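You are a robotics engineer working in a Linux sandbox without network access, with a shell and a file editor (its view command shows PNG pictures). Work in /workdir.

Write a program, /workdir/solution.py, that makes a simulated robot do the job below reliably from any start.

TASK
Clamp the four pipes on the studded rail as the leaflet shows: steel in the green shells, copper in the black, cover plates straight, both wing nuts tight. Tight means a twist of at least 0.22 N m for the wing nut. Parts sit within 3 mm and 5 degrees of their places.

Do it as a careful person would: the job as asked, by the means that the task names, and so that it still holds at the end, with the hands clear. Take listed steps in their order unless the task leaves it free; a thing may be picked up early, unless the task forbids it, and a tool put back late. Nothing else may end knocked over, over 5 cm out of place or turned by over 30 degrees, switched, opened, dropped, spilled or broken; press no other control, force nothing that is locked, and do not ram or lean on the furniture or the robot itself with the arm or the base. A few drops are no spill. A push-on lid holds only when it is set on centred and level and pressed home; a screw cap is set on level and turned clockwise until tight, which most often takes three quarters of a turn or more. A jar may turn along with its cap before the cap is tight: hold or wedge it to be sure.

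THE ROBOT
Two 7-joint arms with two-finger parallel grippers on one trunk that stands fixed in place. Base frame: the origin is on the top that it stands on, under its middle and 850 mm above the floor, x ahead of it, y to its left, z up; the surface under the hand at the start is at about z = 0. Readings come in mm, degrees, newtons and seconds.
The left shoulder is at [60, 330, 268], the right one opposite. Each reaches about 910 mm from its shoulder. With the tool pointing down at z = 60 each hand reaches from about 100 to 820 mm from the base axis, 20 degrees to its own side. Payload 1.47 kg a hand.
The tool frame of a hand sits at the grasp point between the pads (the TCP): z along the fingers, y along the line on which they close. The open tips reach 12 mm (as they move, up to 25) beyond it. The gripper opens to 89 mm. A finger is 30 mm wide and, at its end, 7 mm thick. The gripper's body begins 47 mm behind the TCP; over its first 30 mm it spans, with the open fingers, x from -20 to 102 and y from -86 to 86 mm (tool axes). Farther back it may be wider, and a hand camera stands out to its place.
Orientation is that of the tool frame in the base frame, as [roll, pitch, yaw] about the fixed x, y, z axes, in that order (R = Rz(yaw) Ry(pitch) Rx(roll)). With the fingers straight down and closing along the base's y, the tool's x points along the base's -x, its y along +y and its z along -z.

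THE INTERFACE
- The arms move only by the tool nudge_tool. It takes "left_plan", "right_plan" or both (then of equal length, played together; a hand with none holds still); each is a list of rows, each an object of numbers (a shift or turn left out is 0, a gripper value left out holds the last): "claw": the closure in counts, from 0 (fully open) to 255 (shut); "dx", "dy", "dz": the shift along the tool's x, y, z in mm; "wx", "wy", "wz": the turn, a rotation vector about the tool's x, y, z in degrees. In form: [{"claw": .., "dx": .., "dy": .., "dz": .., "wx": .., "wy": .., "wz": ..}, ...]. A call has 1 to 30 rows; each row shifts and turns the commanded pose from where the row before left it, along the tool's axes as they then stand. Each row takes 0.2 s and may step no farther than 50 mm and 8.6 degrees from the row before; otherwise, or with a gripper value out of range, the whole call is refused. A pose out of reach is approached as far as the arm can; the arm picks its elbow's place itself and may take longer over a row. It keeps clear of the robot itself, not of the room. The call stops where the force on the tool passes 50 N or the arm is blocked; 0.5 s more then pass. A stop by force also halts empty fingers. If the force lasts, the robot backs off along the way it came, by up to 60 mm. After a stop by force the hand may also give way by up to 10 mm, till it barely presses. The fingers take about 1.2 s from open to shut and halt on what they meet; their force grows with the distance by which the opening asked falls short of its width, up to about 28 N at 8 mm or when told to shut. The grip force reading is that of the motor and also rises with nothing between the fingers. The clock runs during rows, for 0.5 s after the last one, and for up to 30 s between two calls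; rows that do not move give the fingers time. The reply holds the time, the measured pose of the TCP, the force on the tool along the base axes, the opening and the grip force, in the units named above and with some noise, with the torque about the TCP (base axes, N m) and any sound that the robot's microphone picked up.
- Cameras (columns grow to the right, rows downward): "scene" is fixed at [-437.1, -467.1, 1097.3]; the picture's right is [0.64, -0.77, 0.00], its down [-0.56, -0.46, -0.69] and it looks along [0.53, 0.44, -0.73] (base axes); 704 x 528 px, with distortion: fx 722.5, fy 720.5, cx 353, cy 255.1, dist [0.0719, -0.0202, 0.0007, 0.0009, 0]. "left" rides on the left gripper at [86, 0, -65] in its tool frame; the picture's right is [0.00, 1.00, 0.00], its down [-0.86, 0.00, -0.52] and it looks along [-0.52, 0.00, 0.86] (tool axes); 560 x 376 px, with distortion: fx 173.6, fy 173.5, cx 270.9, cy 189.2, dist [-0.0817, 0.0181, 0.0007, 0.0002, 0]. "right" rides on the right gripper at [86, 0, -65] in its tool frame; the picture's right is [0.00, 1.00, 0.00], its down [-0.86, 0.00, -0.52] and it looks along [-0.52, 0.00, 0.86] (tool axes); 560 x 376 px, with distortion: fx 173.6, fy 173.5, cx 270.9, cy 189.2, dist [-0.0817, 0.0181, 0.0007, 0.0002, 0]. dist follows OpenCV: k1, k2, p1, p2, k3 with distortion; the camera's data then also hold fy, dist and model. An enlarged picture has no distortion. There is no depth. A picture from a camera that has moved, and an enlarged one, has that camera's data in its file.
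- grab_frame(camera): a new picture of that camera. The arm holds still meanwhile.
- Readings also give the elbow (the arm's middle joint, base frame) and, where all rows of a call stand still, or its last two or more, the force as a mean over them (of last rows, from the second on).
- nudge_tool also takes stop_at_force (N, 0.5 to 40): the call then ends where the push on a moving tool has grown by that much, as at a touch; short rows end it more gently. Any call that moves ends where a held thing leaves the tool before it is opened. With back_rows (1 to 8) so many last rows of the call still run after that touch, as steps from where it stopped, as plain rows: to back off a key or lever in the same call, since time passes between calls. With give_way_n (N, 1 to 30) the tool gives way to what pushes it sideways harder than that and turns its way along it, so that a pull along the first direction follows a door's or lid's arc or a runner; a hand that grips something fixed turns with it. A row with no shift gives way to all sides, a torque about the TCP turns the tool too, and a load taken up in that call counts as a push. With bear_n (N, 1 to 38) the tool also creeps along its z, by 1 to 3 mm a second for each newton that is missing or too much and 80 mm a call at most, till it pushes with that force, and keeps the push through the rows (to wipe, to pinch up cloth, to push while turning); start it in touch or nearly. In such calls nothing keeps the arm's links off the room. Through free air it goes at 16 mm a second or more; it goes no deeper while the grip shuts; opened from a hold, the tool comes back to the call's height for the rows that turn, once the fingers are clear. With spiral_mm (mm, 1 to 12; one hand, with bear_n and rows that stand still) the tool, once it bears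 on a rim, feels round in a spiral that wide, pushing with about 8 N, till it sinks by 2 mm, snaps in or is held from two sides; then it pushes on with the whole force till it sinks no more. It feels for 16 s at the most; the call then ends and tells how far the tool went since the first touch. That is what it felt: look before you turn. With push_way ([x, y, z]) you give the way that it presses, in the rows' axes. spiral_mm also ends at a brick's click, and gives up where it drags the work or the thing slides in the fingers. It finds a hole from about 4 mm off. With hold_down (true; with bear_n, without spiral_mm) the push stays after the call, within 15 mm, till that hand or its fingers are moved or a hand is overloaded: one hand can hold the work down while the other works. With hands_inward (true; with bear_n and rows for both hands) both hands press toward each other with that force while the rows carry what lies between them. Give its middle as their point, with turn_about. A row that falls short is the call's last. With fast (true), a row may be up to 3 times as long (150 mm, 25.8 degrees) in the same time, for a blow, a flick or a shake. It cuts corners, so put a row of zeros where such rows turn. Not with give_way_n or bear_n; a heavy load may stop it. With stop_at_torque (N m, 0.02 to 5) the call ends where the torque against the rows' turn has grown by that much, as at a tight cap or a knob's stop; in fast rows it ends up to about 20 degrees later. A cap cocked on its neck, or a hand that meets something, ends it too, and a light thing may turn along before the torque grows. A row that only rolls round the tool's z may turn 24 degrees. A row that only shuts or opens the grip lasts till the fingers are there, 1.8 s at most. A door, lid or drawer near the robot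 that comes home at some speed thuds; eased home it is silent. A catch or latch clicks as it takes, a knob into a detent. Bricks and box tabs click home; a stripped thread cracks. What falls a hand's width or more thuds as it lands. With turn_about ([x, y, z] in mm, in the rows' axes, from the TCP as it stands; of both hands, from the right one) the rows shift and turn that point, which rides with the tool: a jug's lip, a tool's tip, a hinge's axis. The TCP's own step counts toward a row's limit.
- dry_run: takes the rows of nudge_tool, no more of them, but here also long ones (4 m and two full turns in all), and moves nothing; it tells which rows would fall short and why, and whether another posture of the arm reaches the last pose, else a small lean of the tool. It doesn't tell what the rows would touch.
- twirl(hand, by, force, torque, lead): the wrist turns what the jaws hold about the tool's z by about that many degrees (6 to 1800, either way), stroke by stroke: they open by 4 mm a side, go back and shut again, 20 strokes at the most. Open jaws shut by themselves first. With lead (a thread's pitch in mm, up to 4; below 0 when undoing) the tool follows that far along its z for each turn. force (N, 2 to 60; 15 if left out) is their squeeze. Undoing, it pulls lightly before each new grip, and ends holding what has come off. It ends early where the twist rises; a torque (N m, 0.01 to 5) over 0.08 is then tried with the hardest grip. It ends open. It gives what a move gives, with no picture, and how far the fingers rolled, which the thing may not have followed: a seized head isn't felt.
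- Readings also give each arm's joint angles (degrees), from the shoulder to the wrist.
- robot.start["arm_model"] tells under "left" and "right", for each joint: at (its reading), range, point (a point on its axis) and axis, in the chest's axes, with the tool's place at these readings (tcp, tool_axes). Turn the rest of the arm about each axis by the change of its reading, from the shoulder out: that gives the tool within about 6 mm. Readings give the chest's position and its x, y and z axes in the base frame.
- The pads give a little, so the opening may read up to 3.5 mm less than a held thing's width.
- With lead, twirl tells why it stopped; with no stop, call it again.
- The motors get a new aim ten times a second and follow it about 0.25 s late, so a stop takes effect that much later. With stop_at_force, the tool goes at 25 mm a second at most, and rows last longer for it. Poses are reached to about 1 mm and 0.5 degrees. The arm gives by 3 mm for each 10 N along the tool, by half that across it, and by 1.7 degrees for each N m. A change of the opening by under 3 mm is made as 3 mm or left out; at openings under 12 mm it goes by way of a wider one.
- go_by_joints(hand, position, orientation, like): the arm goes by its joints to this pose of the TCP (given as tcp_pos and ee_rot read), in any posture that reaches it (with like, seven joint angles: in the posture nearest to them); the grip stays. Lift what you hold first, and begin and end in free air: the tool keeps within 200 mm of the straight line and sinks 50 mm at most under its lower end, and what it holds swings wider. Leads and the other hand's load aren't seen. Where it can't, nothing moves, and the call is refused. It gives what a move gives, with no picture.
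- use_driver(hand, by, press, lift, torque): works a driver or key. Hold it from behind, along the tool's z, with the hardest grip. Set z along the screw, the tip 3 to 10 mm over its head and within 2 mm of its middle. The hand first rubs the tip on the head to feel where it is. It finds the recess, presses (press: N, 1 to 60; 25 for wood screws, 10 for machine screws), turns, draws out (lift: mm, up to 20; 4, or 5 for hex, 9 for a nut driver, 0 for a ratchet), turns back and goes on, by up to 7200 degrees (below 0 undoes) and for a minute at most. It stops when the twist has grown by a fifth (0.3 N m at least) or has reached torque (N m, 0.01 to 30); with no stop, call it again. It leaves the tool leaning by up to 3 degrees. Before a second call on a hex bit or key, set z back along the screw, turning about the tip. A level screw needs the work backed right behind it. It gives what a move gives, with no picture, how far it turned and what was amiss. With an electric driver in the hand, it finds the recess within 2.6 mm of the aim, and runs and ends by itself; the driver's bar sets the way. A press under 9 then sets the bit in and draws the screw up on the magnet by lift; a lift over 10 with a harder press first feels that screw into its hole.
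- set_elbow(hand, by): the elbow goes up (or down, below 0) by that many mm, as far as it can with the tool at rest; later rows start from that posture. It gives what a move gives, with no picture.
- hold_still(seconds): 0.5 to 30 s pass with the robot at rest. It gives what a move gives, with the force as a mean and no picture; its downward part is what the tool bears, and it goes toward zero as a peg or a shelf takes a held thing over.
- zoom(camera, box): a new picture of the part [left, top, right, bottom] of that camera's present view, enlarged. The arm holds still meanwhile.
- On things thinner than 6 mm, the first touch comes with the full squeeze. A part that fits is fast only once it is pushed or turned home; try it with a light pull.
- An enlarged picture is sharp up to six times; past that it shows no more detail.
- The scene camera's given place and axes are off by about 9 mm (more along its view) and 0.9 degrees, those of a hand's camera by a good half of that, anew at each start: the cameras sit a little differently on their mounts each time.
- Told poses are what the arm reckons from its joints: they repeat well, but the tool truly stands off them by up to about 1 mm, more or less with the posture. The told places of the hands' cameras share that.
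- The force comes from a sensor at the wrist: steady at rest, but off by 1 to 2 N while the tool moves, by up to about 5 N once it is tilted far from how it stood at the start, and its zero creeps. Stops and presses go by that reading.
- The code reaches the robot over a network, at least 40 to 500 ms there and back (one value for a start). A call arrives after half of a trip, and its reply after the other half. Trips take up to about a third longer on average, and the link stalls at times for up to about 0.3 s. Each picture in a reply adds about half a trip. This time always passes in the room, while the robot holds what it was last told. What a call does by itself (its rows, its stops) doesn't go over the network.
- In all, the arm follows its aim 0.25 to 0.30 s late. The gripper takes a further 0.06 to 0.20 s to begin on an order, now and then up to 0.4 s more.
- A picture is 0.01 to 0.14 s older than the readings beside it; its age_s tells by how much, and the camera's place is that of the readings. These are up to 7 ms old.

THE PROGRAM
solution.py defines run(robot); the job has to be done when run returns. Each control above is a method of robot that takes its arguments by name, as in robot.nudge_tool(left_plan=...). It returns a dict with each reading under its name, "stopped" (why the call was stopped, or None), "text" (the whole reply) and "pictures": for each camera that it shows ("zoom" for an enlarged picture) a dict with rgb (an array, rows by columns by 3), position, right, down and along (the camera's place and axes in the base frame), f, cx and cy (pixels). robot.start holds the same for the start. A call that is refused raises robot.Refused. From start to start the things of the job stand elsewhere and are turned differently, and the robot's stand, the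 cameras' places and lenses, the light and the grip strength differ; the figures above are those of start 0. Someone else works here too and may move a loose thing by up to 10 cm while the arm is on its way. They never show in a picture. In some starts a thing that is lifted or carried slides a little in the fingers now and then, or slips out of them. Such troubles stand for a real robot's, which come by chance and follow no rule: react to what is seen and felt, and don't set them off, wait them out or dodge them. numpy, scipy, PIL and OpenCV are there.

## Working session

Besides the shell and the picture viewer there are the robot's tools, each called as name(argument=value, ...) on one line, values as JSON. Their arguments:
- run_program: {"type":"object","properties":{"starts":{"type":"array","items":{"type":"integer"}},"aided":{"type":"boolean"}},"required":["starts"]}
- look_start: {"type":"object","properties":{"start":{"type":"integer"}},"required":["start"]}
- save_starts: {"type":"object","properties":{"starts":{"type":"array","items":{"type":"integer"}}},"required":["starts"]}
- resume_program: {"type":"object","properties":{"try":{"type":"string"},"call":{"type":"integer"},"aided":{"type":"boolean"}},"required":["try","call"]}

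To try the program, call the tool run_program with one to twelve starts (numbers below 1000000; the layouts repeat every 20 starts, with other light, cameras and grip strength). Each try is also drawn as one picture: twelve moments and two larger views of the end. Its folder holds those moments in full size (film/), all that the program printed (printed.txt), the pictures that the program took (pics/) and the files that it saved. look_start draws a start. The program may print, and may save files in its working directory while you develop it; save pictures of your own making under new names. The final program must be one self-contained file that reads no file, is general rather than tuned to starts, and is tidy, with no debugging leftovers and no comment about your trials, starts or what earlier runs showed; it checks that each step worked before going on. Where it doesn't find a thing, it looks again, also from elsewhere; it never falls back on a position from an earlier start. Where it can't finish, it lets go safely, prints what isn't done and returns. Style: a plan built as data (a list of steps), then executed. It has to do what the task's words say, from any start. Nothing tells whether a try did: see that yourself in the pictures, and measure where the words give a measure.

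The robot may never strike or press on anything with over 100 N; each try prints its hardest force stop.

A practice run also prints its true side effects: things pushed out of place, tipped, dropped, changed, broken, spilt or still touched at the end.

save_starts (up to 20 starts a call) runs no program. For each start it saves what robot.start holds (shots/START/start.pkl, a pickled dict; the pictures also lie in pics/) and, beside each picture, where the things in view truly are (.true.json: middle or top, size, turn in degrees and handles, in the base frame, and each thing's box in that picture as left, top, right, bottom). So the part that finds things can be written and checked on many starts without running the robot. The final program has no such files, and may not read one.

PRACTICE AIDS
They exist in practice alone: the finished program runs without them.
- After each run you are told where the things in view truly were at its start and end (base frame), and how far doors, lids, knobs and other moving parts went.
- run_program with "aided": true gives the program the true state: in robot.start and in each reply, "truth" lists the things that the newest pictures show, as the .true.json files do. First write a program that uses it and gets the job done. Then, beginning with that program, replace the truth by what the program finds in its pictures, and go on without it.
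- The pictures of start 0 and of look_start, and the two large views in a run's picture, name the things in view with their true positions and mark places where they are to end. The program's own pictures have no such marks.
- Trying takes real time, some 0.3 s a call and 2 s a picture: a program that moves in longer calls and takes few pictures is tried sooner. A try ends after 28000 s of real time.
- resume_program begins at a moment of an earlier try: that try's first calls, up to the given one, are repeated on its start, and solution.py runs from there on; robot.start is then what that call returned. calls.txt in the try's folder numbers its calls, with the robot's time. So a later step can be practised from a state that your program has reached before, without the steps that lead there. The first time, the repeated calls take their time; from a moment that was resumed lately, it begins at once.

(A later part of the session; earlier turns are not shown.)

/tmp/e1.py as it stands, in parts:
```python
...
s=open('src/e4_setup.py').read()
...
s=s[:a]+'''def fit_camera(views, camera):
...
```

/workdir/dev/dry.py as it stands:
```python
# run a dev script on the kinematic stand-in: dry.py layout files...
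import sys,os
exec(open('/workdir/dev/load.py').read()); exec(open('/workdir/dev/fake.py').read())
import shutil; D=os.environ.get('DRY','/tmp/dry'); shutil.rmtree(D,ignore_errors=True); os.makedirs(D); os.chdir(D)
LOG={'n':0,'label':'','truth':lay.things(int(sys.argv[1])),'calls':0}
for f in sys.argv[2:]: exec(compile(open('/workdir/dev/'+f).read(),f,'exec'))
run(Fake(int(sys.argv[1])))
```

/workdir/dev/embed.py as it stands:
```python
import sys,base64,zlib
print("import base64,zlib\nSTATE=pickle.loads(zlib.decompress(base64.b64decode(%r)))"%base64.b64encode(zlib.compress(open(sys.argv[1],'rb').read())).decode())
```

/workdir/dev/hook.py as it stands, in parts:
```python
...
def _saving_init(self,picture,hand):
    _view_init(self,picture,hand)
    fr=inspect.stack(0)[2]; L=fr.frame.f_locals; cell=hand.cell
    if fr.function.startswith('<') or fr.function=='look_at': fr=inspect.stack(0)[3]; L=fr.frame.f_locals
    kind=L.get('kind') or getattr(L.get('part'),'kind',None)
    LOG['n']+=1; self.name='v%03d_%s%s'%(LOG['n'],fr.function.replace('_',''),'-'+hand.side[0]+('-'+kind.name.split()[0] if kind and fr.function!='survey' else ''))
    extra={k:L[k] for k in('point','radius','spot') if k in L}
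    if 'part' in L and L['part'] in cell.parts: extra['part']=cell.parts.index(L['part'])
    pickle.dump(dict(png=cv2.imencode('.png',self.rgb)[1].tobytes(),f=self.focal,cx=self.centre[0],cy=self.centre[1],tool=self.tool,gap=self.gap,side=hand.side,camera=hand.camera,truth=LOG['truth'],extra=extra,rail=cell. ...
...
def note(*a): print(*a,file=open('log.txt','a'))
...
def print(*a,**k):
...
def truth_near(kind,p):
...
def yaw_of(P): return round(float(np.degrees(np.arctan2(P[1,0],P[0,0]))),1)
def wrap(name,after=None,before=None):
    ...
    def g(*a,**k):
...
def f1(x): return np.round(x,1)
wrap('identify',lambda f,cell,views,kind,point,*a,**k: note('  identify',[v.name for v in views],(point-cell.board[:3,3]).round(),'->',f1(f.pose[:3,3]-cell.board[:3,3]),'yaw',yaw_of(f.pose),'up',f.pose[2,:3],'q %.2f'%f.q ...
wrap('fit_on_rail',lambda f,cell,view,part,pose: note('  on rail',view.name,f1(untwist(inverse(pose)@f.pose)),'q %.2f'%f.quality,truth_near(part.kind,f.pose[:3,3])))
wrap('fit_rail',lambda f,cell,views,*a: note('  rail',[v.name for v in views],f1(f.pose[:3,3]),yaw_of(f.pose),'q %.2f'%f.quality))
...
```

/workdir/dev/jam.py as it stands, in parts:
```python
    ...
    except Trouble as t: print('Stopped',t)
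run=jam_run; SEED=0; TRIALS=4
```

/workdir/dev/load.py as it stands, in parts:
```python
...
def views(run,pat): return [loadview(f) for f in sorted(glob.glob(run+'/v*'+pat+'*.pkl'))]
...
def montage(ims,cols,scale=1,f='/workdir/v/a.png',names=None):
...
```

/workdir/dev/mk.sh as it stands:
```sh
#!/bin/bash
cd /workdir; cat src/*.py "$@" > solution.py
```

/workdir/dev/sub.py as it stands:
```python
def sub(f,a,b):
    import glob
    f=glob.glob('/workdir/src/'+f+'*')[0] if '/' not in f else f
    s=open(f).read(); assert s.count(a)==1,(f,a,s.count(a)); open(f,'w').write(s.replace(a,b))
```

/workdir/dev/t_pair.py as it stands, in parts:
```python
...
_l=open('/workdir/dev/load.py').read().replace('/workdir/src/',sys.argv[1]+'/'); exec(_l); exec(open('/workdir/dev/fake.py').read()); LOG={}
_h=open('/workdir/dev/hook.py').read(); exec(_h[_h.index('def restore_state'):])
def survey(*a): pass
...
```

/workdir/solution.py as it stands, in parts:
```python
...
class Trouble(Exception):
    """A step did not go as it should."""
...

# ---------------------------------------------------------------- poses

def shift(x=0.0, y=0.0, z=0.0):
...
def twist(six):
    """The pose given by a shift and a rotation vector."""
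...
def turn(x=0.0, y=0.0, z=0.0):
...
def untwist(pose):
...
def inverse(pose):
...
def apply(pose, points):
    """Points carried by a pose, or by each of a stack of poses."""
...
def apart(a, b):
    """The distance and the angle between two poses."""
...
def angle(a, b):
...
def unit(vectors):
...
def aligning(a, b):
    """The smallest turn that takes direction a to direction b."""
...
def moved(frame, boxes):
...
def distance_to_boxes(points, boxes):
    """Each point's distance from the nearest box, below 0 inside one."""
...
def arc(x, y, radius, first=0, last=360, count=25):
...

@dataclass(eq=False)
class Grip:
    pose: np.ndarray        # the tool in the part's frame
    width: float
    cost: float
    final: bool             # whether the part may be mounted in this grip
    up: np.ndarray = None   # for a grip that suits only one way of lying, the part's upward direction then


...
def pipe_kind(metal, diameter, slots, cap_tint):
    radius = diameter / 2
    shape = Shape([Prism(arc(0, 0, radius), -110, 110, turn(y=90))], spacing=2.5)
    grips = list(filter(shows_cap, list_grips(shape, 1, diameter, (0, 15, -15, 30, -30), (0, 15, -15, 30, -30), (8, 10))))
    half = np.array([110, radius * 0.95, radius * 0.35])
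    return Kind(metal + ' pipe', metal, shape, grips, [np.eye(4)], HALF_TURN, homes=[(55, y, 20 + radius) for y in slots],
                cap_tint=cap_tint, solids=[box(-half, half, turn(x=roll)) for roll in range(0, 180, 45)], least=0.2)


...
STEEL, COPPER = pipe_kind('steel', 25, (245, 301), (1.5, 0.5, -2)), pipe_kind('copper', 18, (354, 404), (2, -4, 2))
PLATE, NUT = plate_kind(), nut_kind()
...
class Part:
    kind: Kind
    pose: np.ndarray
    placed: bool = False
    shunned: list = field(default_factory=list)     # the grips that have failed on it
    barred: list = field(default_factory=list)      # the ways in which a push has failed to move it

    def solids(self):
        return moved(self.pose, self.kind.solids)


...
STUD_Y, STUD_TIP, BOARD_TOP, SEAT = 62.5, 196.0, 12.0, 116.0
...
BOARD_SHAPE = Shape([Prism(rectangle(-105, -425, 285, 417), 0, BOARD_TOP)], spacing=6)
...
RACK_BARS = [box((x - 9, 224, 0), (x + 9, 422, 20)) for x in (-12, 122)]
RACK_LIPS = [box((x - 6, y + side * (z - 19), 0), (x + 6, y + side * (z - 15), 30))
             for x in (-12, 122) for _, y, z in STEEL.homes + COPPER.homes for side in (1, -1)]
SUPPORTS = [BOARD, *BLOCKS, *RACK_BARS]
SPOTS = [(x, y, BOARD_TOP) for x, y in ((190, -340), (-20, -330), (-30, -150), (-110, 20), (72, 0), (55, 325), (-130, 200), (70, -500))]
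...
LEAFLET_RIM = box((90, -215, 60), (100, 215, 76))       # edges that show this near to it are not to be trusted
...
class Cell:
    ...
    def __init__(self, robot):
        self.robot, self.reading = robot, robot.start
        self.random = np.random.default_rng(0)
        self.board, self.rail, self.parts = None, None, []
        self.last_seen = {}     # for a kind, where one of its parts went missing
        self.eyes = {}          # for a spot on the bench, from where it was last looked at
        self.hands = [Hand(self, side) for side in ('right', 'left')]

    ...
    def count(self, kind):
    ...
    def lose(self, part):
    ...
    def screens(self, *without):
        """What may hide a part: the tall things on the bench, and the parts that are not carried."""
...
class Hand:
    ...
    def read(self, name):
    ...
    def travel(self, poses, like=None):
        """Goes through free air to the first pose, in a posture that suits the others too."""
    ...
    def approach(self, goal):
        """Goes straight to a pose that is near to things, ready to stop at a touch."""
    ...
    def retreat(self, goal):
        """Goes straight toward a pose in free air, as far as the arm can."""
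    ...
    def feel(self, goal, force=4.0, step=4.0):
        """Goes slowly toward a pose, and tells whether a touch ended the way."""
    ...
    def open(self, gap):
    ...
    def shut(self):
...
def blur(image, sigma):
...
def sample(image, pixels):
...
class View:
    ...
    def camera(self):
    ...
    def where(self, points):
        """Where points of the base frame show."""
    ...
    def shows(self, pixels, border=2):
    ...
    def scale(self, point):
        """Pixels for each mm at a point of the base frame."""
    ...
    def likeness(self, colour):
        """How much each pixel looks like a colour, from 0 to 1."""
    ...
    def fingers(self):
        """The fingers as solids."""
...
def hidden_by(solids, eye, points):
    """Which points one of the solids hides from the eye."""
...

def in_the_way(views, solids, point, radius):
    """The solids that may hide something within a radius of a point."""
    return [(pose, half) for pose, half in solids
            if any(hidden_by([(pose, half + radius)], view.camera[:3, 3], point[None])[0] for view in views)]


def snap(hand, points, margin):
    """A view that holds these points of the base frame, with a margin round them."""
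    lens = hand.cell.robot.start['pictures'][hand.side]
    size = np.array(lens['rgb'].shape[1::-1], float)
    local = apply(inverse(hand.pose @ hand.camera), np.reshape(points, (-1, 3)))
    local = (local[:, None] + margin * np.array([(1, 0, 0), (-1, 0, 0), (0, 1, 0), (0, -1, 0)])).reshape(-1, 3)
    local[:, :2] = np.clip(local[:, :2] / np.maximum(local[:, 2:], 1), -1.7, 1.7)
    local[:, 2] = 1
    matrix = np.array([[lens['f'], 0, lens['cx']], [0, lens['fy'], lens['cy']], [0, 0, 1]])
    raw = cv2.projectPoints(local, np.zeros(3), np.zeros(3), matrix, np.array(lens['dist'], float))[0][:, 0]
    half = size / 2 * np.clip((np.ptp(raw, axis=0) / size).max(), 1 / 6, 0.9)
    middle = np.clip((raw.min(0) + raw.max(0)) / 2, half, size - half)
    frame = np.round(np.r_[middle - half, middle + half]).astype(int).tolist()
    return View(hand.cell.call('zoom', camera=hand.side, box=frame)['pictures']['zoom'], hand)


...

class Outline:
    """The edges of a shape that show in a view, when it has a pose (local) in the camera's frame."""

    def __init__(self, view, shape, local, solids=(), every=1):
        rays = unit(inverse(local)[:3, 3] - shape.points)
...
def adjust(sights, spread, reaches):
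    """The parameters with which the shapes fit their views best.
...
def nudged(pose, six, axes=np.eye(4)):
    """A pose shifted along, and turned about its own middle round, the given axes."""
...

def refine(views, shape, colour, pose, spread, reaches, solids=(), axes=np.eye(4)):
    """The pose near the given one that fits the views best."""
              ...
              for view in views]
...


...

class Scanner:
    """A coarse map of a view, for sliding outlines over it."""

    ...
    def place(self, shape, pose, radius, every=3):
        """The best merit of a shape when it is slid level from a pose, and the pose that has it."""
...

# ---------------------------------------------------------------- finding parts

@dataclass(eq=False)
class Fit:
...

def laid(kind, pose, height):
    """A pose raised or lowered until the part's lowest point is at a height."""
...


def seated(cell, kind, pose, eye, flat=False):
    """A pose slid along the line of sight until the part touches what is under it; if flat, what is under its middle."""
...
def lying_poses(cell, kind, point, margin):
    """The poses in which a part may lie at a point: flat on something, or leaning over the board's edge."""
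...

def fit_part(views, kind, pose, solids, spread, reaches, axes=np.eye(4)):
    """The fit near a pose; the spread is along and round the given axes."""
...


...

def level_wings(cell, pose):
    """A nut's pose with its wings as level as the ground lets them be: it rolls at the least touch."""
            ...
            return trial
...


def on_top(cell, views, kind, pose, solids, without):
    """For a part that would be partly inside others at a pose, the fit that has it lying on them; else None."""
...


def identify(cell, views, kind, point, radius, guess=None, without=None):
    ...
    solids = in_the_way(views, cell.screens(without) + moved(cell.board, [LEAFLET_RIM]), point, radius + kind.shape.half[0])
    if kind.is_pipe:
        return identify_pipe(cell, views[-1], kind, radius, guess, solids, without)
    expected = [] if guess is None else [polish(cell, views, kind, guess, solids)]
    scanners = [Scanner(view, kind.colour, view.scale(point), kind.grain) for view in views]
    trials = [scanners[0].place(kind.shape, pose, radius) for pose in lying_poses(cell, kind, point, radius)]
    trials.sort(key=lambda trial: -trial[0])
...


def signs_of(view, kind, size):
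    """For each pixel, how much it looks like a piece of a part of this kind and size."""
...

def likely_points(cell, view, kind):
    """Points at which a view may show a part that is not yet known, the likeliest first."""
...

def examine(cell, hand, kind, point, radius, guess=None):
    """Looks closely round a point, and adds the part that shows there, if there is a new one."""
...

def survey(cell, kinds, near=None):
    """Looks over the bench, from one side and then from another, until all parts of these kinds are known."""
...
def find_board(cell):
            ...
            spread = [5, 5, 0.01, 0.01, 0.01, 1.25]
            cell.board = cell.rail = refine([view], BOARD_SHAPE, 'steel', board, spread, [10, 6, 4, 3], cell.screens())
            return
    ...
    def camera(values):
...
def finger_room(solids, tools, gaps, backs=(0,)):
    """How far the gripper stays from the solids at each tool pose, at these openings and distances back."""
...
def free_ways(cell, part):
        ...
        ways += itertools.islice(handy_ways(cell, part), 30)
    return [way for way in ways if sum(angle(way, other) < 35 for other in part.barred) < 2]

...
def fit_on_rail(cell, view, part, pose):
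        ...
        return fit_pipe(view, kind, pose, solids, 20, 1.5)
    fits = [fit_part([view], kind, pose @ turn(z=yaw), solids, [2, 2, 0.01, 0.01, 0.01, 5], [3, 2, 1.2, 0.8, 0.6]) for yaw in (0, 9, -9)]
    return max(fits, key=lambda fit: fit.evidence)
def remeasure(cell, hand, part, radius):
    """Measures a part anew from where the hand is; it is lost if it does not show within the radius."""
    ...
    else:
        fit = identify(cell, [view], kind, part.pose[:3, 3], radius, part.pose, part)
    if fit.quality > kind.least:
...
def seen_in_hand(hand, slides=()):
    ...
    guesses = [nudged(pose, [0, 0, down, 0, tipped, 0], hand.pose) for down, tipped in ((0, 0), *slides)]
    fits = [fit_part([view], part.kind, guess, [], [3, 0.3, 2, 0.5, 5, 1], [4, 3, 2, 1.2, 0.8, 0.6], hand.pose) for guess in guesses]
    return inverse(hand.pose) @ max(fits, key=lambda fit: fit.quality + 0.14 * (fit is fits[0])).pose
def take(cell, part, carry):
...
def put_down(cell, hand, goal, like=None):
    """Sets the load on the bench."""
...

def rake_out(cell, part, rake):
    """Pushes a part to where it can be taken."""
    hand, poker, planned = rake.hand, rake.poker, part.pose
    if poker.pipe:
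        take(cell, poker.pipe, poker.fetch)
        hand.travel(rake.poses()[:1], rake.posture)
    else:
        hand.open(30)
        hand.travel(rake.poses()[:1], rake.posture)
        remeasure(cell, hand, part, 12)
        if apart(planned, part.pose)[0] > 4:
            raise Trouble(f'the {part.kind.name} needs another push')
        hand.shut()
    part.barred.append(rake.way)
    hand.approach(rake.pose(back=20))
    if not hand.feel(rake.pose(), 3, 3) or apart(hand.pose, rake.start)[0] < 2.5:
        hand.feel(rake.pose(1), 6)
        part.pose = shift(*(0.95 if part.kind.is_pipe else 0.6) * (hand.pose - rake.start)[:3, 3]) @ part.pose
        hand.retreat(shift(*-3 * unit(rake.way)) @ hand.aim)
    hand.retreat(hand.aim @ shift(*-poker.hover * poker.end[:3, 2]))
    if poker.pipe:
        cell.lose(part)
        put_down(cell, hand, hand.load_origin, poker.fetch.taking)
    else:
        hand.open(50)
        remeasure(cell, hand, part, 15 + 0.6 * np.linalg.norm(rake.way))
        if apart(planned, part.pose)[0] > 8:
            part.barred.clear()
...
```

```bash
cd /workdir && cat > /tmp/ed1.py <<'EOF'
exec(open('dev/sub.py').read())
import re
def cut(f,a,b,new=''):
    import glob
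    f=glob.glob('/workdir/src/'+f+'*')[0]; s=open(f).read(); i=s.index(a); j=s.index(b,i) if b else len(s); open(f,'w').write(s[:i]+new+s[j:])

# single-view fitting
cut('e2','def refine(','class Scanner','''def refine(view, shape, colour, pose, spread, reaches, solids, axes=np.eye(4)):
    """The fit near a pose; the spread is along and round the given axes."""
    solids, back = [*solids, *view.fingers()], inverse(view.camera)
    pose = nudged(pose, adjust([(view, shape, colour, solids, lambda six: back @ nudged(pose, six, axes))], spread, reaches), axes)
    outline = Outline(view, shape, back @ pose, solids)
    evidence = outline.evidence(colour)
    return Fit(evidence / (max(outline.weights.sum(), 0.5 * outline.length) + 1), evidence, pose)


''')
sub('e2','''class Outline:''','''@dataclass(eq=False)
class Fit:
    quality: float          # the evidence for each mm of edge that ought to show
    evidence: float
    pose: np.ndarray


class Outline:''')
cut('e3','@dataclass(eq=False)\nclass Fit','def laid')
cut('e3','def fit_part(','def level_wings','''def fit_part(view, kind, pose, solids, spread, reaches, axes=np.eye(4)):
    return refine(view, kind.shape, kind.colour, pose, spread, reaches, solids, axes)


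def polish(cell, view, kind, pose, solids):
    """The best fit of a lying part near a pose; it lies flat unless a tilt fits clearly better."""
    eye = view.camera[:3, 3]
    free = fit_part(view, kind, seated(cell, kind, pose, eye), solids, [4, 4, 0.01, 7, 7, 7], [4, 3, 2, 1.5])
    free = fit_part(view, kind, seated(cell, kind, free.pose, eye), solids, [3, 3, 0.01, 5, 5, 5], [2, 1.2, 0.8])
    ups = [(rest @ twin)[2, :3] for rest in kind.rests for twin in kind.twins]
    up = min(ups, key=lambda up: angle(up, free.pose[2, :3]))
    if (tilt := angle(up, free.pose[2, :3])) > 16:
        return free
    level = seated(cell, kind, free.pose @ aligning(up, free.pose[2, :3]), eye, flat=True)
    flat = fit_part(view, kind, level, solids, [3, 3, 0.01, 0.01, 0.01, 4], [2.5, 1.5, 1, 0.8])
    return flat if flat.quality > free.quality - 0.07 * (tilt < 7) else free


''')
cut('e3','def on_top(','def signs_of','''def on_top(cell, view, kind, pose, solids, without):
    """For a part that would be partly inside others at a pose, the fit that has it lying on them; else None."""
    others = [part for part in cell.parts if part is not without and part.pose[2, 3] < SEAT]
    ways = np.arange(40)[:, None] * unit(view.camera[:3, 3] - pose[:3, 3])
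    points = apply(pose, kind.shape.filling) + ways[:, None]
    clear = distance_to_boxes(points, [solid for part in others for solid in part.solids()]).min(1) > -1.5
    if clear[0] or any(np.linalg.norm(pose[:3, 3] + ways - part.pose[:3, 3], axis=1).min() < 12 for part in others):
        return None
    pose = shift(*ways[np.argmax(clear)]) @ pose
    pose = fit_part(view, kind, pose, solids, [4, 4, 4, 7, 7, 7], [4, 3, 2, 1.5]).pose
    return fit_part(view, kind, pose, solids, [3, 3, 3, 5, 5, 5], [2, 1.2, 0.8])


def identify(cell, view, kind, point, radius, guess=None, without=None):
    """The best fit of a part within a radius of a point: of a pipe as high as guessed, of others in any way that they may lie."""
    solids = in_the_way(view, cell.screens(without) + moved(cell.board, [LEAFLET_RIM]), point, radius + kind.shape.half[0])
    if kind.is_pipe:
        return fit_pipe(view, kind, fit_pipe(view, kind, guess, solids, radius + 2, 8).pose, solids, 6, 4)
    scanner = Scanner(view, kind.colour, view.scale(point), kind.grain)
    trials = sorted((scanner.place(kind.shape, pose, radius) for pose in lying_poses(cell, kind, point, radius)), key=lambda trial: -trial[0])
    poses = [guess] * (guess is not None) + [pose for _, pose in trials[:kind.trials]]
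    fits = [polish(cell, view, kind, pose, solids) for pose in poses]
    raised = [top for fit in fits if (top := on_top(cell, view, kind, fit.pose, solids, without)) and top.quality > 1.5 * kind.least]
    fit = max(fits + raised, key=lambda fit: fit.evidence)
    return Fit(fit.quality, fit.evidence, level_wings(cell, fit.pose)) if kind is NUT and fit not in raised else fit


''')
sub('e3','''    if kind.is_pipe:
        wide = snap(view.hand, view.point(view.size / 2, 30), 300)
        yield from (pose[:3, 3] for pose in likely_pipes(cell, wide, kind, 0.35))
        return
''','')
cut('e3','def examine(','def survey','''def likely_fits(cell, view, kind):
    """Close fits at the places where a view may show a part that is not yet known."""
    hand, size = view.hand, kind.shape.half[0]
    if kind.is_pipe:
        wide = snap(hand, view.point(view.size / 2, 30), 300)
        yield from (locate_pipe(cell, hand, kind, pose) for pose in likely_pipes(cell, wide, kind))
        return
    for point in likely_points(cell, view, kind):
        fit = identify(cell, snap(hand, point, 1.5 * size + 6), kind, point, 0.5 * size + 6)
        if 0.5 < fit.quality / kind.least < 1.8:        # perhaps only a piece of the part was met
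            fit = identify(cell, snap(hand, fit.pose[:3, 3], 2 * size + 6), kind, fit.pose[:3, 3], size + 6, fit.pose)
        yield fit


def admit(cell, kind, fit):
    """Adds the part that a fit shows, if the fit is good and the part a new one."""
    if fit.quality > kind.least and distance_to_boxes(fit.pose[None, :3, 3], cell.screens())[0] > min(kind.shape.half.min() - 2, 6):
        cell.parts.append(Part(kind, fit.pose))
        return True
    return False


def discover(cell, view, kind):
    """Adds the parts that a view shows, at their places on the board or elsewhere."""
    for home in (cell.board @ shift(*place) for place in kind.homes):
        point = home[:3, 3]
        if view.shows(view.where(point), 30) and distance_to_boxes(point[None], cell.screens())[0] > 3:
            fit = identify(cell, snap(view.hand, point, kind.shape.half[0] + 8), kind, point, 8, home)
            _, aside, _, _, _, yaw = untwist(inverse(home) @ fit.pose)
            if not kind.is_pipe or abs(aside) + abs(yaw) < 4:       # else the pipe rides on its slot's lips
                admit(cell, kind, fit)
    failures, fits = 0, likely_fits(cell, view, kind)
    while failures < 3 and cell.count(kind) < kind.count and (fit := next(fits, None)):
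        failures += not admit(cell, kind, fit)


''')
sub('e3','''# ---------------------------------------------------------------- finding parts

''','''# ---------------------------------------------------------------- finding pipes

CAPS = -109.0, 109.0        # where the coloured caps are along a pipe


def spread_out(*axes):
    """All combinations of steps along some axes, each given as its reach to both sides and its number of steps."""
    return np.array(list(itertools.product(*(np.linspace(-reach, reach, count) for reach, count in axes))))


def cap_merits(view, kind, poses, caps, solids):
    """How clearly these caps of a pipe show, for each of a stack of poses round the middle one."""
    tint, eye, pose = view.tone @ np.float32(kind.cap_tint), view.camera[:3, 3], poses[len(poses) // 2]
    ring = np.array([(x, *point) for x in caps for point in arc(0, 0, kind.shape.half[1], count=73)])
    points, normals = apply(pose, ring), unit(ring * (0, 1, 1)) @ pose[:3, :3].T
    facing = (unit(eye - points) * normals).sum(1) > 0.25
    seen = facing & view.shows(view.where(points), 6) & ~hidden_by([*solids, *view.fingers()], eye, points)
    if seen.sum() < 10:
        return np.zeros(len(poses))
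    inner, cap, outer = (sample(tint, view.where(apply(poses, ring[seen] * (1 + x / CAPS[1], 1, 1)))) for x in (-2.5, 0, 2.5))
    return (cap - 0.6 * inner - 0.4 * outer).sum(1) / max(seen.sum(), 0.5 * facing.sum())


def fit_pipe(view, kind, pose, solids, along, aside):
    """The fit of a pipe that may lie so far along and aside from a pose."""
    for fineness in (1, 0.25):
        moves = fineness * spread_out((along, 25), (aside, 13), (aside / 2, 7))
        trials = np.array([pose @ twist([x, y, 0, 0, 0, yaw]) for x, y, yaw in moves])
        merits = cap_merits(view, kind, trials, CAPS, solids)
        pose = trials[np.argmax(merits * (1 - moves ** 2 @ (0, 0.003, 0.015)))]
    return Fit(merits.max(), merits.max(), pose)


def likely_pipes(cell, view, kind):
    """Poses at which a view shows a long bar, lightest along its middle, that is not a known pipe; the clearest first."""
    known = [part for part in cell.parts if part.kind.is_pipe and part.pose[2, 3] < SEAT]
    steps, flank, middle = np.arange(-340, 341, 2), round(kind.shape.half[1] / 3), view.point(view.size / 2, 30)
    grid = middle + np.dstack([*np.meshgrid(steps, steps), np.zeros((len(steps),) * 2)])
    pixels, found = view.where(grid), []
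    shown = view.shows(pixels)
    shown[shown] = ~hidden_by(cell.screens(*known) + view.robot, view.camera[:3, 3], grid[shown])
    layers = np.dstack([sample(view.tone.mean(2), pixels), sample(view.likeness(kind.colour), pixels) * shown])
    for yaw in range(0, 180, 3):
        turned = cv2.warpAffine(layers, cv2.getRotationMatrix2D((len(steps) // 2,) * 2, yaw, 1), shown.shape)
        turned = cv2.blur(turned, (5, 1))
        flanks = np.array([np.roll(turned, side * flank, 0) for side in (1, -1)])
        signs = np.clip((turned[..., 0] - flanks[..., 0].max(0)) / 0.1, -1, 1) * np.minimum(2 * flanks[..., 1].min(0), 1)
        merits = cv2.blur(signs, (111, 1), borderType=cv2.BORDER_CONSTANT)
        found += [(line.max(), shift(*middle) @ turn(z=yaw) @ shift(steps[np.argmax(line)], y))
                  for y, line in zip(steps, merits) if line.max() > 0.35]
    taken = [part.pose for part in known if part.kind is kind]
    for _, pose in sorted(found, key=lambda entry: -entry[0]):
        if all(np.abs(apply(inverse(other) @ pose, [(-50, 0, 0), (50, 0, 0)])[:, 1]).max() > 16 for other in taken):
            taken.append(pose)
            yield pose


def locate_cap(views, kind, pose, cap, solids):
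    """The pose to which a pipe has to be shifted for one of its caps to show as it does in both views."""
    sight = apply(pose, (cap, 0, 0)) - views[0].camera[:3, 3]
    axes, pose = np.array([pose[:3, 0], pose[:3, 1], sight / sight[2]]), shift(*15 * sight / sight[2]) @ pose
    for reach in (36, 4):
        moves = spread_out((reach, 45), (reach / 3, 11), (reach, 25)) @ axes
        trials = np.tile(pose, (len(moves), 1, 1))
        trials[:, :3, 3] += moves
        merits = np.min([cap_merits(view, kind, trials, [cap], solids) for view in views], 0)
        pose = trials[np.argmax(merits)]
    return Fit(merits.max(), merits.max(), pose)


def locate_pipe(cell, hand, kind, guess):
    """The fit of a pipe that lies near a guess at any height and tilt, by where its caps show from two places."""
    start, ends, eye = hand.aim, apply(guess, np.outer(CAPS, (1, 0, 0))), (hand.aim @ hand.camera)[:3, 3]
    ways = sorted((apply(turn(z=yaw), 90 * guess[:3, 0]) for yaw in (0, 180, 45, -45, 135, -135)),
                  key=lambda way: np.linalg.norm(eye + way - guess[:3, 3]) - 2 * abs(way @ guess[:3, 0]))
    way = max(ways, key=lambda way: finger_room(cell.solids(), shift(*way)[None] @ start, [hand.gap])[0] > 25)
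    first = [snap(hand, end, 55) for end in ends]
    hand.retreat(shift(*way) @ start)
    second = [snap(hand, end, 55) for end in ends]
    hand.retreat(start)
    fits = [locate_cap(views, kind, guess, cap, cell.screens()) for *views, cap in zip(first, second, CAPS)]
    low, high = (apply(fit.pose, (cap, 0, 0)) for fit, cap in zip(fits, CAPS))
    best = max(fits, key=lambda fit: fit.quality)
    if min(fit.quality for fit in fits) < kind.least or abs(np.linalg.norm(high - low) - np.ptp(CAPS)) > 8:
        return Fit(0.7 * best.quality, best.evidence, best.pose)
    return Fit(best.quality, best.evidence, shift(*(low + high) / 2 - guess[:3, 3]) @ guess @ aligning((1, 0, 0), (high - low) @ guess[:3, :3]))


# ---------------------------------------------------------------- finding parts

''')
cut('e1','def in_the_way(','def snap','''def in_the_way(view, solids, point, radius):
    """The solids that may hide something within a radius of a point."""
    return [(pose, half) for pose, half in solids if hidden_by([(pose, half + radius)], view.camera[:3, 3], point[None])[0]]


''')
sub('e4',"refine([view], BOARD_SHAPE, 'steel', board, spread, [10, 6, 4, 3], cell.screens())","refine(view, BOARD_SHAPE, 'steel', board, spread, [10, 6, 4, 3], cell.screens()).pose")
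sub('g_',"fits = [fit_part([view], kind,","fits = [fit_part(view, kind,")
sub('g_',"fits = [fit_part([view], part.kind,","fits = [fit_part(view, part.kind,")
sub('g_',"identify(cell, [view], kind","identify(cell, view, kind")
cut('c_','RACK_LIPS =','SUPPORTS')
sub('c_',"(0, 15, -15, 30, -30), (0, 15, -15, 30, -30), (8, 10))))","(0, 15, -15, 30, -30), offsets, (8, 10))))")
sub('c_',"    grips = list(filter(shows_cap,","    offsets = [side * offset for side in (1, -1) for offset in (15, 30, 55, 80, 100)] + [0]\n    grips = list(filter(shows_cap,")

# pushes
sub('c_',"    barred: list = field(default_factory=list)      # the ways in which a push has failed to move it\n","")
sub('d_',"        self.hands = [Hand","        self.pushes = []        # from where and which way parts have been pushed\n        self.hands = [Hand")
sub('f_',"    return [way for way in ways if sum(angle(way, other) < 35 for other in part.barred) < 2]",
"    failed = [way for point, way in cell.pushes if np.linalg.norm(point - part.pose[:3, 3]) < 8]\n    return [way for way in ways if sum(angle(way, other) < 35 for other in failed) < 2]")
cut('g_','def rake_out(','# ------','''def rake_out(cell, part, rake):
    """Pushes a part to where it can be taken; unless the camera has it close by, it is then looked for anew."""
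    hand, poker, planned = rake.hand, rake.poker, part.pose
    watched = not (poker.pipe or part.kind.is_pipe)
    take(cell, poker.pipe, poker.fetch) if poker.pipe else hand.open(30)
    hand.travel(rake.poses()[:1], rake.posture)
    if watched:
        remeasure(cell, hand, part, 12)
        if apart(planned, part.pose)[0] > 4:
            raise Trouble(f'the {part.kind.name} needs another push')
    if not poker.pipe:
        hand.shut()
    cell.pushes.append((part.pose[:3, 3], rake.way))
    hand.approach(rake.pose(back=20))
    if not hand.feel(rake.pose(), 3, 3) or apart(hand.pose, rake.start)[0] < 2.5:
        hand.feel(rake.pose(1), 6)
        part.pose = shift(*0.6 * (hand.pose - rake.start)[:3, 3]) @ part.pose
        hand.retreat(shift(*-3 * unit(rake.way)) @ hand.aim)
    hand.retreat(hand.aim @ shift(*-poker.hover * poker.end[:3, 2]))
    if not watched:
        cell.lose(part)
    put_down(cell, hand, hand.load_origin, poker.fetch.taking) if poker.pipe else hand.open(50)
    if watched:
        remeasure(cell, hand, part, 15 + 0.6 * np.linalg.norm(rake.way))


''')
sub('dev/hook.py',"lambda f,cell,views,kind,point,*a,**k: note('  identify',[v.name for v in views],","lambda f,cell,view,kind,point,*a,**k: note('  identify',view.name,")
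sub('dev/hook.py',"wrap('fit_on_rail'","wrap('locate_cap',lambda f,views,kind,pose,cap,solids: note('   cap',[v.name for v in views],f1(f.pose[:3,3]-pose[:3,3]),'q %.2f'%f.quality))\nwrap('locate_pipe',lambda f,cell,hand,kind,guess: note('  locate',kind.name,f1(guess[:3,3]-cell.board[:3,3]),yaw_of(guess),'->',f1(f.pose[:3,3]-cell.board[:3,3]),'yaw',yaw_of(f.pose),'pitch %.1f'%np.degrees(f.pose[2,0]),'q %.2f'%f.quality,truth_near(kind,f.pose[:3,3])))\nwrap('fit_on_rail'")
sub('dev/hook.py',"    if fr.function.startswith('<') or fr.function=='look_at'","    if fr.function.startswith('<') or fr.function=='look_at'")
EOF
python3 /tmp/ed1.py && bash dev/mk.sh && python3 -c "
import time;t=time.time()
import solution as s;print(time.time()-t,len(s.STEEL.grips),sorted({(round(g.pose[0,3]),round(g.cost,1)) for g in s.STEEL.grips if abs(g.pose[2,2])>.99}))" && python3 -m pyflakes solution.py; grep -n "judge\|barred\|examine" solution.py; cat dev/dryall.sh; grep -n "identify\|examine" dev/fake.py dev/dry.py
```

```text
1.647707462310791 88 [(-100, np.float64(11.1)), (-100, np.float64(11.4)), (-80, np.float64(9.2)), (-80, np.float64(9.5)), (-55, np.float64(6.7)), (-55, np.float64(7.0)), (-30, np.float64(4.2)), (-30, np.float64(4.5)), (-15, np.float64(2.7)), (-15, np.float64(3.0)), (0, np.float64(1.2)), (0, np.float64(1.5)), (15, np.float64(2.7)), (15, np.float64(3.0)), (30, np.float64(4.2)), (30, np.float64(4.5)), (55, np.float64(6.7)), (55, np.float64(7.0)), (80, np.float64(9.2)), (80, np.float64(9.5)), (100, np.float64(11.1)), (100, np.float64(11.4))]
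#!/bin/bash
# dry run on the given layouts, two at a time
cd /workdir
one(){ DRY=/tmp/dry$1 timeout 1500 python3 dev/dry.py $1 hook.py blind.py > /tmp/dry_$1.txt 2>&1; }
export -f one
printf '%s\n' "$@" | xargs -P2 -I{} bash -c 'one {}'
for k in "$@"; do echo "== $k: $(grep -c ' take ' /tmp/dry$k/log.txt) takes"; awk '{$1="";print}' /tmp/dry_$k.txt | uniq -c | cut -c1-170; done
python3.13: No module named pyflakes
```

```bash
cd /workdir && cat > /tmp/ed2.py <<'EOF'
exec(open('/tmp/ed1.py').read().split('# single-view')[0])
cut('e3','def locate_cap(','# ---------------------------------------------------------------- finding parts','''def locate_cap(views, kind, pose, cap, reach, solids):
    """The fit of a pipe that is shifted, within a reach, until one of its caps shows as it does in both views."""
    sight = apply(pose, (cap, 0, 0)) - views[0].camera[:3, 3]
    moves = spread_out((reach, 49), (reach / 4, 9), (reach, 27)) @ np.array([pose[:3, 0], pose[:3, 1], sight / sight[2]])
    trials = np.tile(pose, (len(moves), 1, 1))
    trials[:, :3, 3] += moves
    merits = np.min([cap_merits(view, kind, trials, [cap], solids) for view in views], 0)
    return Fit(merits.max(), merits.max(), trials[np.argmax(merits)])


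def view_caps(cell, hand, pose):
    """For each cap of a pipe, a view from where the hand is, and one from a step away, if possible along the pipe."""
    start, caps, eye = hand.aim, apply(pose, np.outer(CAPS, (1, 0, 0))), (hand.aim @ hand.camera)[:3, 3]
    ways = sorted((apply(turn(z=yaw), 90 * pose[:3, 0]) for yaw in (0, 180, 45, -45, 135, -135)),
                  key=lambda way: np.linalg.norm(eye + way - pose[:3, 3]) - 2 * abs(way @ pose[:3, 0]))
    way = max(ways, key=lambda way: finger_room(cell.solids(), shift(*way)[None] @ start, [hand.gap])[0] > 25)
    first = [snap(hand, cap, 60) for cap in caps]
    hand.retreat(shift(*way) @ start)
    second = [snap(hand, cap, 60) for cap in caps]
    hand.retreat(start)
    return list(zip(first, second))


def locate_pipe(cell, hand, kind, pose):
    """The fit of a pipe that lies near a pose, at any height and tilt; where only one cap shows, it is taken to lie level."""
    pairs = view_caps(cell, hand, pose)
    for reach in (40, 8):
        fits = [locate_cap(views, kind, pose, cap, reach, cell.screens()) for views, cap in zip(pairs, CAPS)]
        first, last = (apply(fit.pose, (cap, 0, 0)) for fit, cap in zip(fits, CAPS))
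        worse, better = sorted(fits, key=lambda fit: fit.quality)
        if worse.quality > kind.least and abs(np.linalg.norm(last - first) - np.ptp(CAPS)) < 8:
            pose = shift(*(first + last) / 2 - pose[:3, 3]) @ pose @ aligning((1, 0, 0), (last - first) @ pose[:3, :3])
        else:
            pose = better.pose
    return Fit((worse.quality + 2 * better.quality) / 3, better.evidence, pose)


''')
sub('dev/hook.py',"lambda f,views,kind,pose,cap,solids: note(","lambda f,views,kind,pose,cap,reach,solids: note(")
EOF
python3 /tmp/ed2.py; cat dev/res.sh; ls runs/048_start201/s1*; cat dev/fab.py
```

```text
#!/bin/bash
# res.sh statefile : builds a solution that goes on from a saved state
cd /workdir
python3 dev/embed.py $1 > /tmp/state_embed.py
cat > /tmp/res_run.py <<'E'
def run(robot):
    cell=restore_state(robot,STATE)
    n=sum(p.placed for p in cell.parts); to_do=PLAN[n+1+(n>8):][:STEPS]
    try:
        while to_do:
            to_do[0].carry_out(cell); print(f'Done: {to_do.pop(0).words}')
    except Trouble as trouble: print('Stopped',trouble)
E
echo "STEPS=${2:-20}" >> /tmp/state_embed.py
bash dev/mk.sh dev/hook.py /tmp/state_embed.py /tmp/res_run.py
runs/048_start201/s118_choose.pkl
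runs/048_start201/s134_choose.pkl
runs/048_start201/s142_choose.pkl
runs/048_start201/s148_choose.pkl
runs/048_start201/s158_choose.pkl
runs/048_start201/s167_choose.pkl
runs/048_start201/s174_choose.pkl
runs/048_start201/s181_choose.pkl
runs/048_start201/s183_choose.pkl
runs/048_start201/s190_choose.pkl
runs/048_start201/s197_choose.pkl
runs/048_start201/s199_choose.pkl
"""fab.py statefile n out : the state with the first n steps' parts mounted and all others unknown"""
exec(open('/workdir/dev/load.py').read())
S=pickle.load(open(sys.argv[1],'rb')); n=int(sys.argv[2]); keep=sys.argv[4:]
steps=[s for s in PLAN if isinstance(s,Step)][:n]
S['parts']=[(s.kind.name,S['rail']@s.place,True) for s in steps]+[p for p in S['parts'] if not p[2] and any(k in p[0]+' %d'%round(p[1][1,3]-S['board'][1,3],-1) for k in keep)]
print([(p[0],(p[1][:3,3]-S['board'][:3,3]).round()) for p in S['parts'][n:]])
pickle.dump(S,open(sys.argv[3],'wb'))
```

```bash
cd /workdir && sed -i 's/^    cell=restore_state(robot,STATE)$/    cell=restore_state(robot,STATE); cell.last_seen={k:apply(cell.board,(55,330,12)) for k in(STEEL,COPPER)}/' dev/res.sh && bash dev/res.sh runs/048_start201/s118_choose.pkl 2 && python3 -c "import solution"; sed -n 112,120p runs/048_start201/calls.txt
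```

```text
112 222.5 s nudge_tool
113 224.2 s go_by_joints
114 227.1 s nudge_tool
115 230.1 s nudge_tool
116 231.5 s nudge_tool
117 232.9 s nudge_tool
118 234.1 s nudge_tool
119 235.7 s go_by_joints
120 236.3 s zoom
```

resume_program(try="048_start201", call=118, aided=true)

```text
start 201: the program ran to its end; ended at 360 s after 62 calls; force stops 0; side effects: none; picture: runs/049_start201/film.png
truly, at the start (base frame, mm): green clamp shell middle [117.0, 170.0, 18.0], turned -42.0 degrees; green clamp shell middle [190.0, -100.0, 21.0], turned -90.0 degrees; green clamp shell middle [190.0, -170.0, 21.0], turned -90.0 degrees; green clamp shell middle [190.0, -240.0, 21.0], turned -90.0 degrees; steel pipe middle [290.0, 395.0, 32.0], turned 0.0 degrees; steel pipe middle [290.0, 451.0, 32.0], turned 0.0 degrees; black clamp shell middle [291.0, -30.0, 19.0], turned -90.0 degrees; black clamp shell middle [312.0, -95.0, 19.0], turned -17.0 degrees; black clamp shell middle [291.0, -170.0, 19.0], turned -90.0 degrees; black clamp shell middle [291.0, -240.0, 19.0], turned -90.0 degrees; copper pipe middle [290.0, 504.0, 29.0], turned 0.0 degrees; copper pipe middle [290.0, 554.0, 29.0], turned 0.0 degrees; cover plate middle [390.0, -115.0, 24.0], turned -90.0 degrees; cover plate middle [390.0, -180.0, 24.0], turned -90.0 degrees; wing nut middle [485.0, -136.0, 20.0], turned 23.0 degrees; wing nut middle [368.0, -286.0, 9.0], turned -138.0 degrees
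truly, at the end (base frame, mm): green clamp shell middle [235.0, 88.0, 125.0], turned -90.0 degrees; green clamp shell middle [236.0, 212.0, 125.0], turned -90.0 degrees; green clamp shell middle [190.0, -170.0, 21.0], turned -90.0 degrees; green clamp shell middle [190.0, -240.0, 21.0], turned -90.0 degrees; steel pipe middle [211.0, 151.0, 134.0], turned -90.0 degrees; steel pipe middle [259.0, 151.0, 134.0], turned -90.0 degrees; black clamp shell middle [291.0, -30.0, 19.0], turned -90.0 degrees; black clamp shell middle [312.0, -95.0, 19.0], turned -17.0 degrees; black clamp shell middle [291.0, -170.0, 19.0], turned -90.0 degrees; black clamp shell middle [291.0, -240.0, 19.0], turned -90.0 degrees; copper pipe middle [290.0, 504.0, 29.0], turned 0.0 degrees; copper pipe middle [290.0, 554.0, 29.0], turned 0.0 degrees; cover plate middle [390.0, -115.0, 24.0], turned -90.0 degrees; cover plate middle [390.0, -180.0, 24.0], turned -90.0 degrees; wing nut middle [485.0, -136.0, 20.0], turned 23.0 degrees; wing nut middle [368.0, -286.0, 9.0], turned -138.0 degrees
324 near steel pipe: the fingers did not get hold of the steel pipe
```

```bash
cd /workdir; cut -c1-220 runs/049_start201/log.txt
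```

```text
  identify v002_discover-l-steel [ 57. 245.  33.] -> [ 56.6 249.7  32.5] yaw -1.6 up [0. 0. 1.] q 0.00 err [  1.6 -51.2   0.5] (yaw 0.0 tilt 0)
   cap ['v004_viewcaps-l', 'v006_viewcaps-l'] [-1.8  3.6 -6.2] q 1.25
   cap ['v005_viewcaps-l', 'v007_viewcaps-l'] [  7.1  -0.2 -40. ] q 0.00
   cap ['v004_viewcaps-l', 'v006_viewcaps-l'] [ 0.3 -1.   0. ] q 1.42
   cap ['v005_viewcaps-l', 'v007_viewcaps-l'] [9.5 0.4 1.8] q 0.01
  locate steel pipe [  5.2 267.5  30. ] 177.0 -> [  3.7 270.1  23.8] yaw 177.0 pitch 0.0 q 0.95 err [  1.7  -2.8 -15.2] (yaw -3.0 tilt 12)
 take 128 steel pipe [ 57.5 300.4  32.5] left FINAL w 25.0 o 41 at [100.    0.   -7.8] lean 0 -> 0 goal [ 24.   -0.2 134.1] tip 0
  identify v008_remeasure-l-steel [ 57. 300.  32.] -> [ 57.3 301.9  32.5] yaw -0.5 up [0. 0. 1.] q 0.55 err [2.3 0.9 0.5] (yaw 0.0 tilt 0)
  gap 24.8 force [-0.2 -0.5 -0.3] [-0.1  0.  -0.9  0.  -0.   0. ]
  in hand 8 [0. 0. 0.] [0. 0. 0.] gap 24.8 err [2.3 0.1 0.5] (yaw 0.0 tilt 0)
  in hand 8 [0. 0. 0.] [0. 0. 0.] gap 24.5 err [ 0.1 -2.4  3.3] (yaw -90.0 tilt 2)
    move 140 {'bear_n': 6} [ -0.1  -0.7 -11.2] turn -0 gap 24 F [1.7 0.1 2.7] T [-0.09  0.   -0.03] 3.6s 
  release at [ 24.2  -1.5 137.4] [1.7 0.1 2.7]
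  on rail v009_measuremounted-l-steel [-0.4 -1.1  0.  -0.  -0.   0.6] q 1.00 err [-1.  -2.2  0.1] (yaw -90.0 tilt 0)
  rail ['v009_measuremounted-l-steel'] [235.3 149.5   0. ] -0.2 q 0.46
## 278 call 143 Done: far steel pipe
 take 143 steel pipe [  3.7 270.1  23.8] left FINAL w 25.0 o 41 at [-14.5   0.   -3.8] lean 15 -> 15 goal [-24.    0.2 134.1] tip 0
  identify v010_remeasure-l-steel [  4. 270.  24.] -> [  3.1 272.3  23.8] yaw 176.5 up [0. 0. 1.] q 0.85 err [  1.1  -0.6 -15.2] (yaw -3.0 tilt 12)
  gap 24.5 force [ 1.4  2.8 -0.3] [-0.6  0.   0.8  0.  -0.2  0. ]
  in hand 10 [0. 0. 0.] [0. 0. 0.] gap 24.5 err [  0.1   0.4 -15.2] (yaw -4.0 tilt 12)
  in hand 10 [0. 0. 0.] [0. 0. 0.] gap 24.5 err [  0.3   0.2 -15.5] (yaw -90.0 tilt 12)
    move 156 {'bear_n': 6} [ 1.1 -1.5 -9.2] turn -0 gap 24 F [-0.8 -1.7  4.1] T [-0.19 -0.08  0.03] 3.6s 
  release at [-21.6  -4.3 135.5] [-0.8 -1.7  4.1]
  on rail v011_measuremounted-l-steel [-0.8  1.3  0.  -0.  -0.  -0.3] q 1.57 err [ 0.1 -2.   0.1] (yaw -90.0 tilt 4)
  rail ['v011_measuremounted-l-steel'] [235.9 149.5  -0. ] -0.6 q 0.36
    move 163 {'stop_at_force': 5} [  0.2   6.8 -24.4] turn 0 gap 32 F [0.  0.6 0.4] T [-0.02  0.03  0.02] 2.7s stopped in row 8 (left hand): the force on the tool changed by as much
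## 324 call 164 near steel pipe: the fingers did not get hold of the steel pipe
 take 165 steel pipe [-22.9  -5.  134.1] right FINAL w 25.0 o 33 at [ 0.   0.  -7.8] lean 0 -> 0 goal [-24.    0.2 134.1] tip 0
  on rail v012_remeasure-r-steel [ 1.7  0.4 -0.  -0.  -0.  -0.1] q 0.79 err [-0.3 -0.3  0.1] (yaw -90.0 tilt 4)
  gap 24.8 force [0.7 0.4 0.4] [-0.4  0.  -0.5  0.  -0.2  0. ]
  in hand 12 [0. 0. 0.] [0. 0. 0.] gap 24.8 err [-0.4 -0.3  0.1] (yaw -90.0 tilt 4)
  in hand 12 [0. 0. 0.] [0. 0. 0.] gap 24.8 err [ 0.1 -0.5 -0.4] (yaw -90.0 tilt 4)
    move 177 {'bear_n': 6} [  0.6   1.  -11.6] turn -0 gap 25 F [ 0.8 -0.2  3.5] T [0.08 0.08 0.02] 3.5s 
  release at [-23.4   1.4 133.9] [ 0.8 -0.2  3.5]
  on rail v013_measuremounted-r-steel [-0.   0.3  0.  -0.  -0.  -0.3] q 1.69 err [0.3 0.6 0.1] (yaw -90.0 tilt 3)
  rail ['v013_measuremounted-r-steel'] [235.3 149.8   0. ] -1.0 q 0.39
## 358 call 180 Done: near steel pipe
```

```bash
cd /workdir && cat > /tmp/m1.py <<'EOF'
exec(open('/workdir/dev/load.py').read())
vs=views('runs/049_start201','viewcaps')
for v in vs: print(v.name,(v.camera[:3,3]-v.cell.board[:3,3]).round(),v.rgb.shape)
montage([v.rgb for v in vs],2,names=[v.name for v in vs])
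v=vs[1]; c=v.cell
p=apply(c.board,[(-105,278,53+12)])
for v in vs[1::2]:
    print(v.where(p),[ (s[0][:3,3]-c.board[:3,3]).round() for s in c.screens()+v.fingers() if hidden_by([s],v.camera[:3,3],p)[0]])
EOF
python3 /tmp/m1.py
```

```text
v004_viewcaps-l [133. 330. 314.] (375, 560, 3)
v005_viewcaps-l [133. 330. 314.] (375, 560, 3)
v006_viewcaps-l [ 42. 334. 313.] (375, 560, 3)
v007_viewcaps-l [ 42. 334. 313.] (375, 560, 3)
[[274.   252.47]] [array([ 48., 310., 252.]), array([ 48., 307., 256.])]
[[277.69 239.62]] []
```

View /workdir/v/a.png

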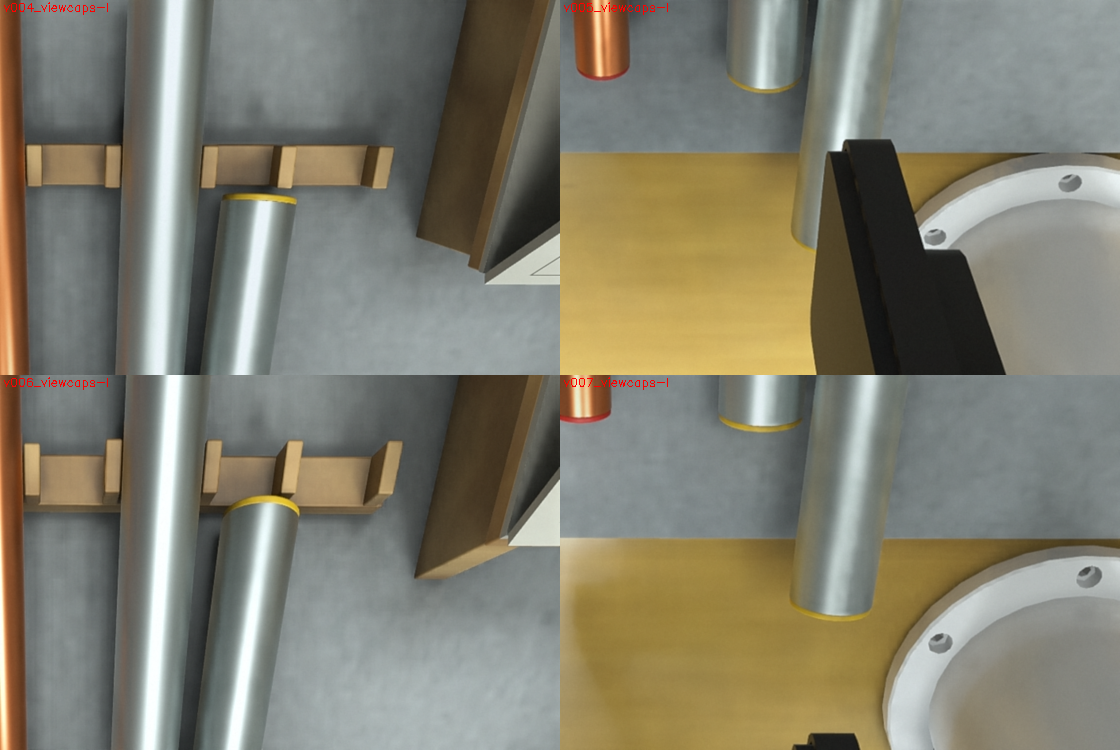

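```bash
cd /workdir && cat > /tmp/ed3.py <<'EOF'
exec(open('/tmp/ed1.py').read().split('# single-view')[0])
cut('e3','def locate_pipe(','# ---------------------------------------------------------------- finding parts','''def locate_pipe(cell, hand, kind, pose):
    """The fit of a pipe near a pose, at any height and tilt: its clearer cap is located, and it is swung round that to suit the other."""
    sights, solids = dict(zip(CAPS, view_caps(cell, hand, pose))), cell.screens()
    for reach in (40, 8):
        fits = {cap: locate_cap(views, kind, pose, cap, reach, solids) for cap, views in sights.items()}
        other, cap = sorted(fits, key=lambda cap: fits[cap].quality)
        turns = spread_out((reach / 2, 81), (reach / 8, 21))
        trials = np.array([fits[cap].pose @ shift(cap) @ turn(y=pitch, z=yaw) @ shift(-cap) for pitch, yaw in turns])
        merits = sum(cap_merits(view, kind, trials, [other], solids) for view in sights[other])
        pose = trials[np.argmax(merits - turns ** 2 @ (0.001, 0.01))]
    return Fit(fits[cap].quality, fits[cap].evidence, pose)


''')
EOF
python3 /tmp/ed3.py; cat > /tmp/t_loc.py <<'EOF'
exec(open('/workdir/dev/load.py').read())
for run in sys.argv[1:]:
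    vs=views(run,'viewcaps')
    for i in range(0,len(vs),4):
        a,b,c,d=vs[i:i+4]
        def view_caps(cell,hand,pose): return [(a,c),(b,d)]
        P=a.cell.board@shift(5.2,267.5,30)@turn(z=177)
        t=time.time(); f=locate_pipe(a.cell,None,STEEL,P); print(untwist(inverse(a.cell.board)@f.pose),np.degrees(f.pose[2,0]),f.quality,time.time()-t)
EOF
python3 /tmp/t_loc.py runs/049_start201
```

```text
[  1.36 271.79  39.38  13.41  -0.38 176.3 ] 8.66611212057525 1.6151642118181502 0.47057271003723145
```

```bash
cd /workdir && sed -i 's/SEED=0; TRIALS=4/SEED=0; TRIALS=5/' dev/jam.py && bash dev/mk.sh dev/hook.py dev/jam.py && python3 -c "import solution"
```

```text
(no output)
```

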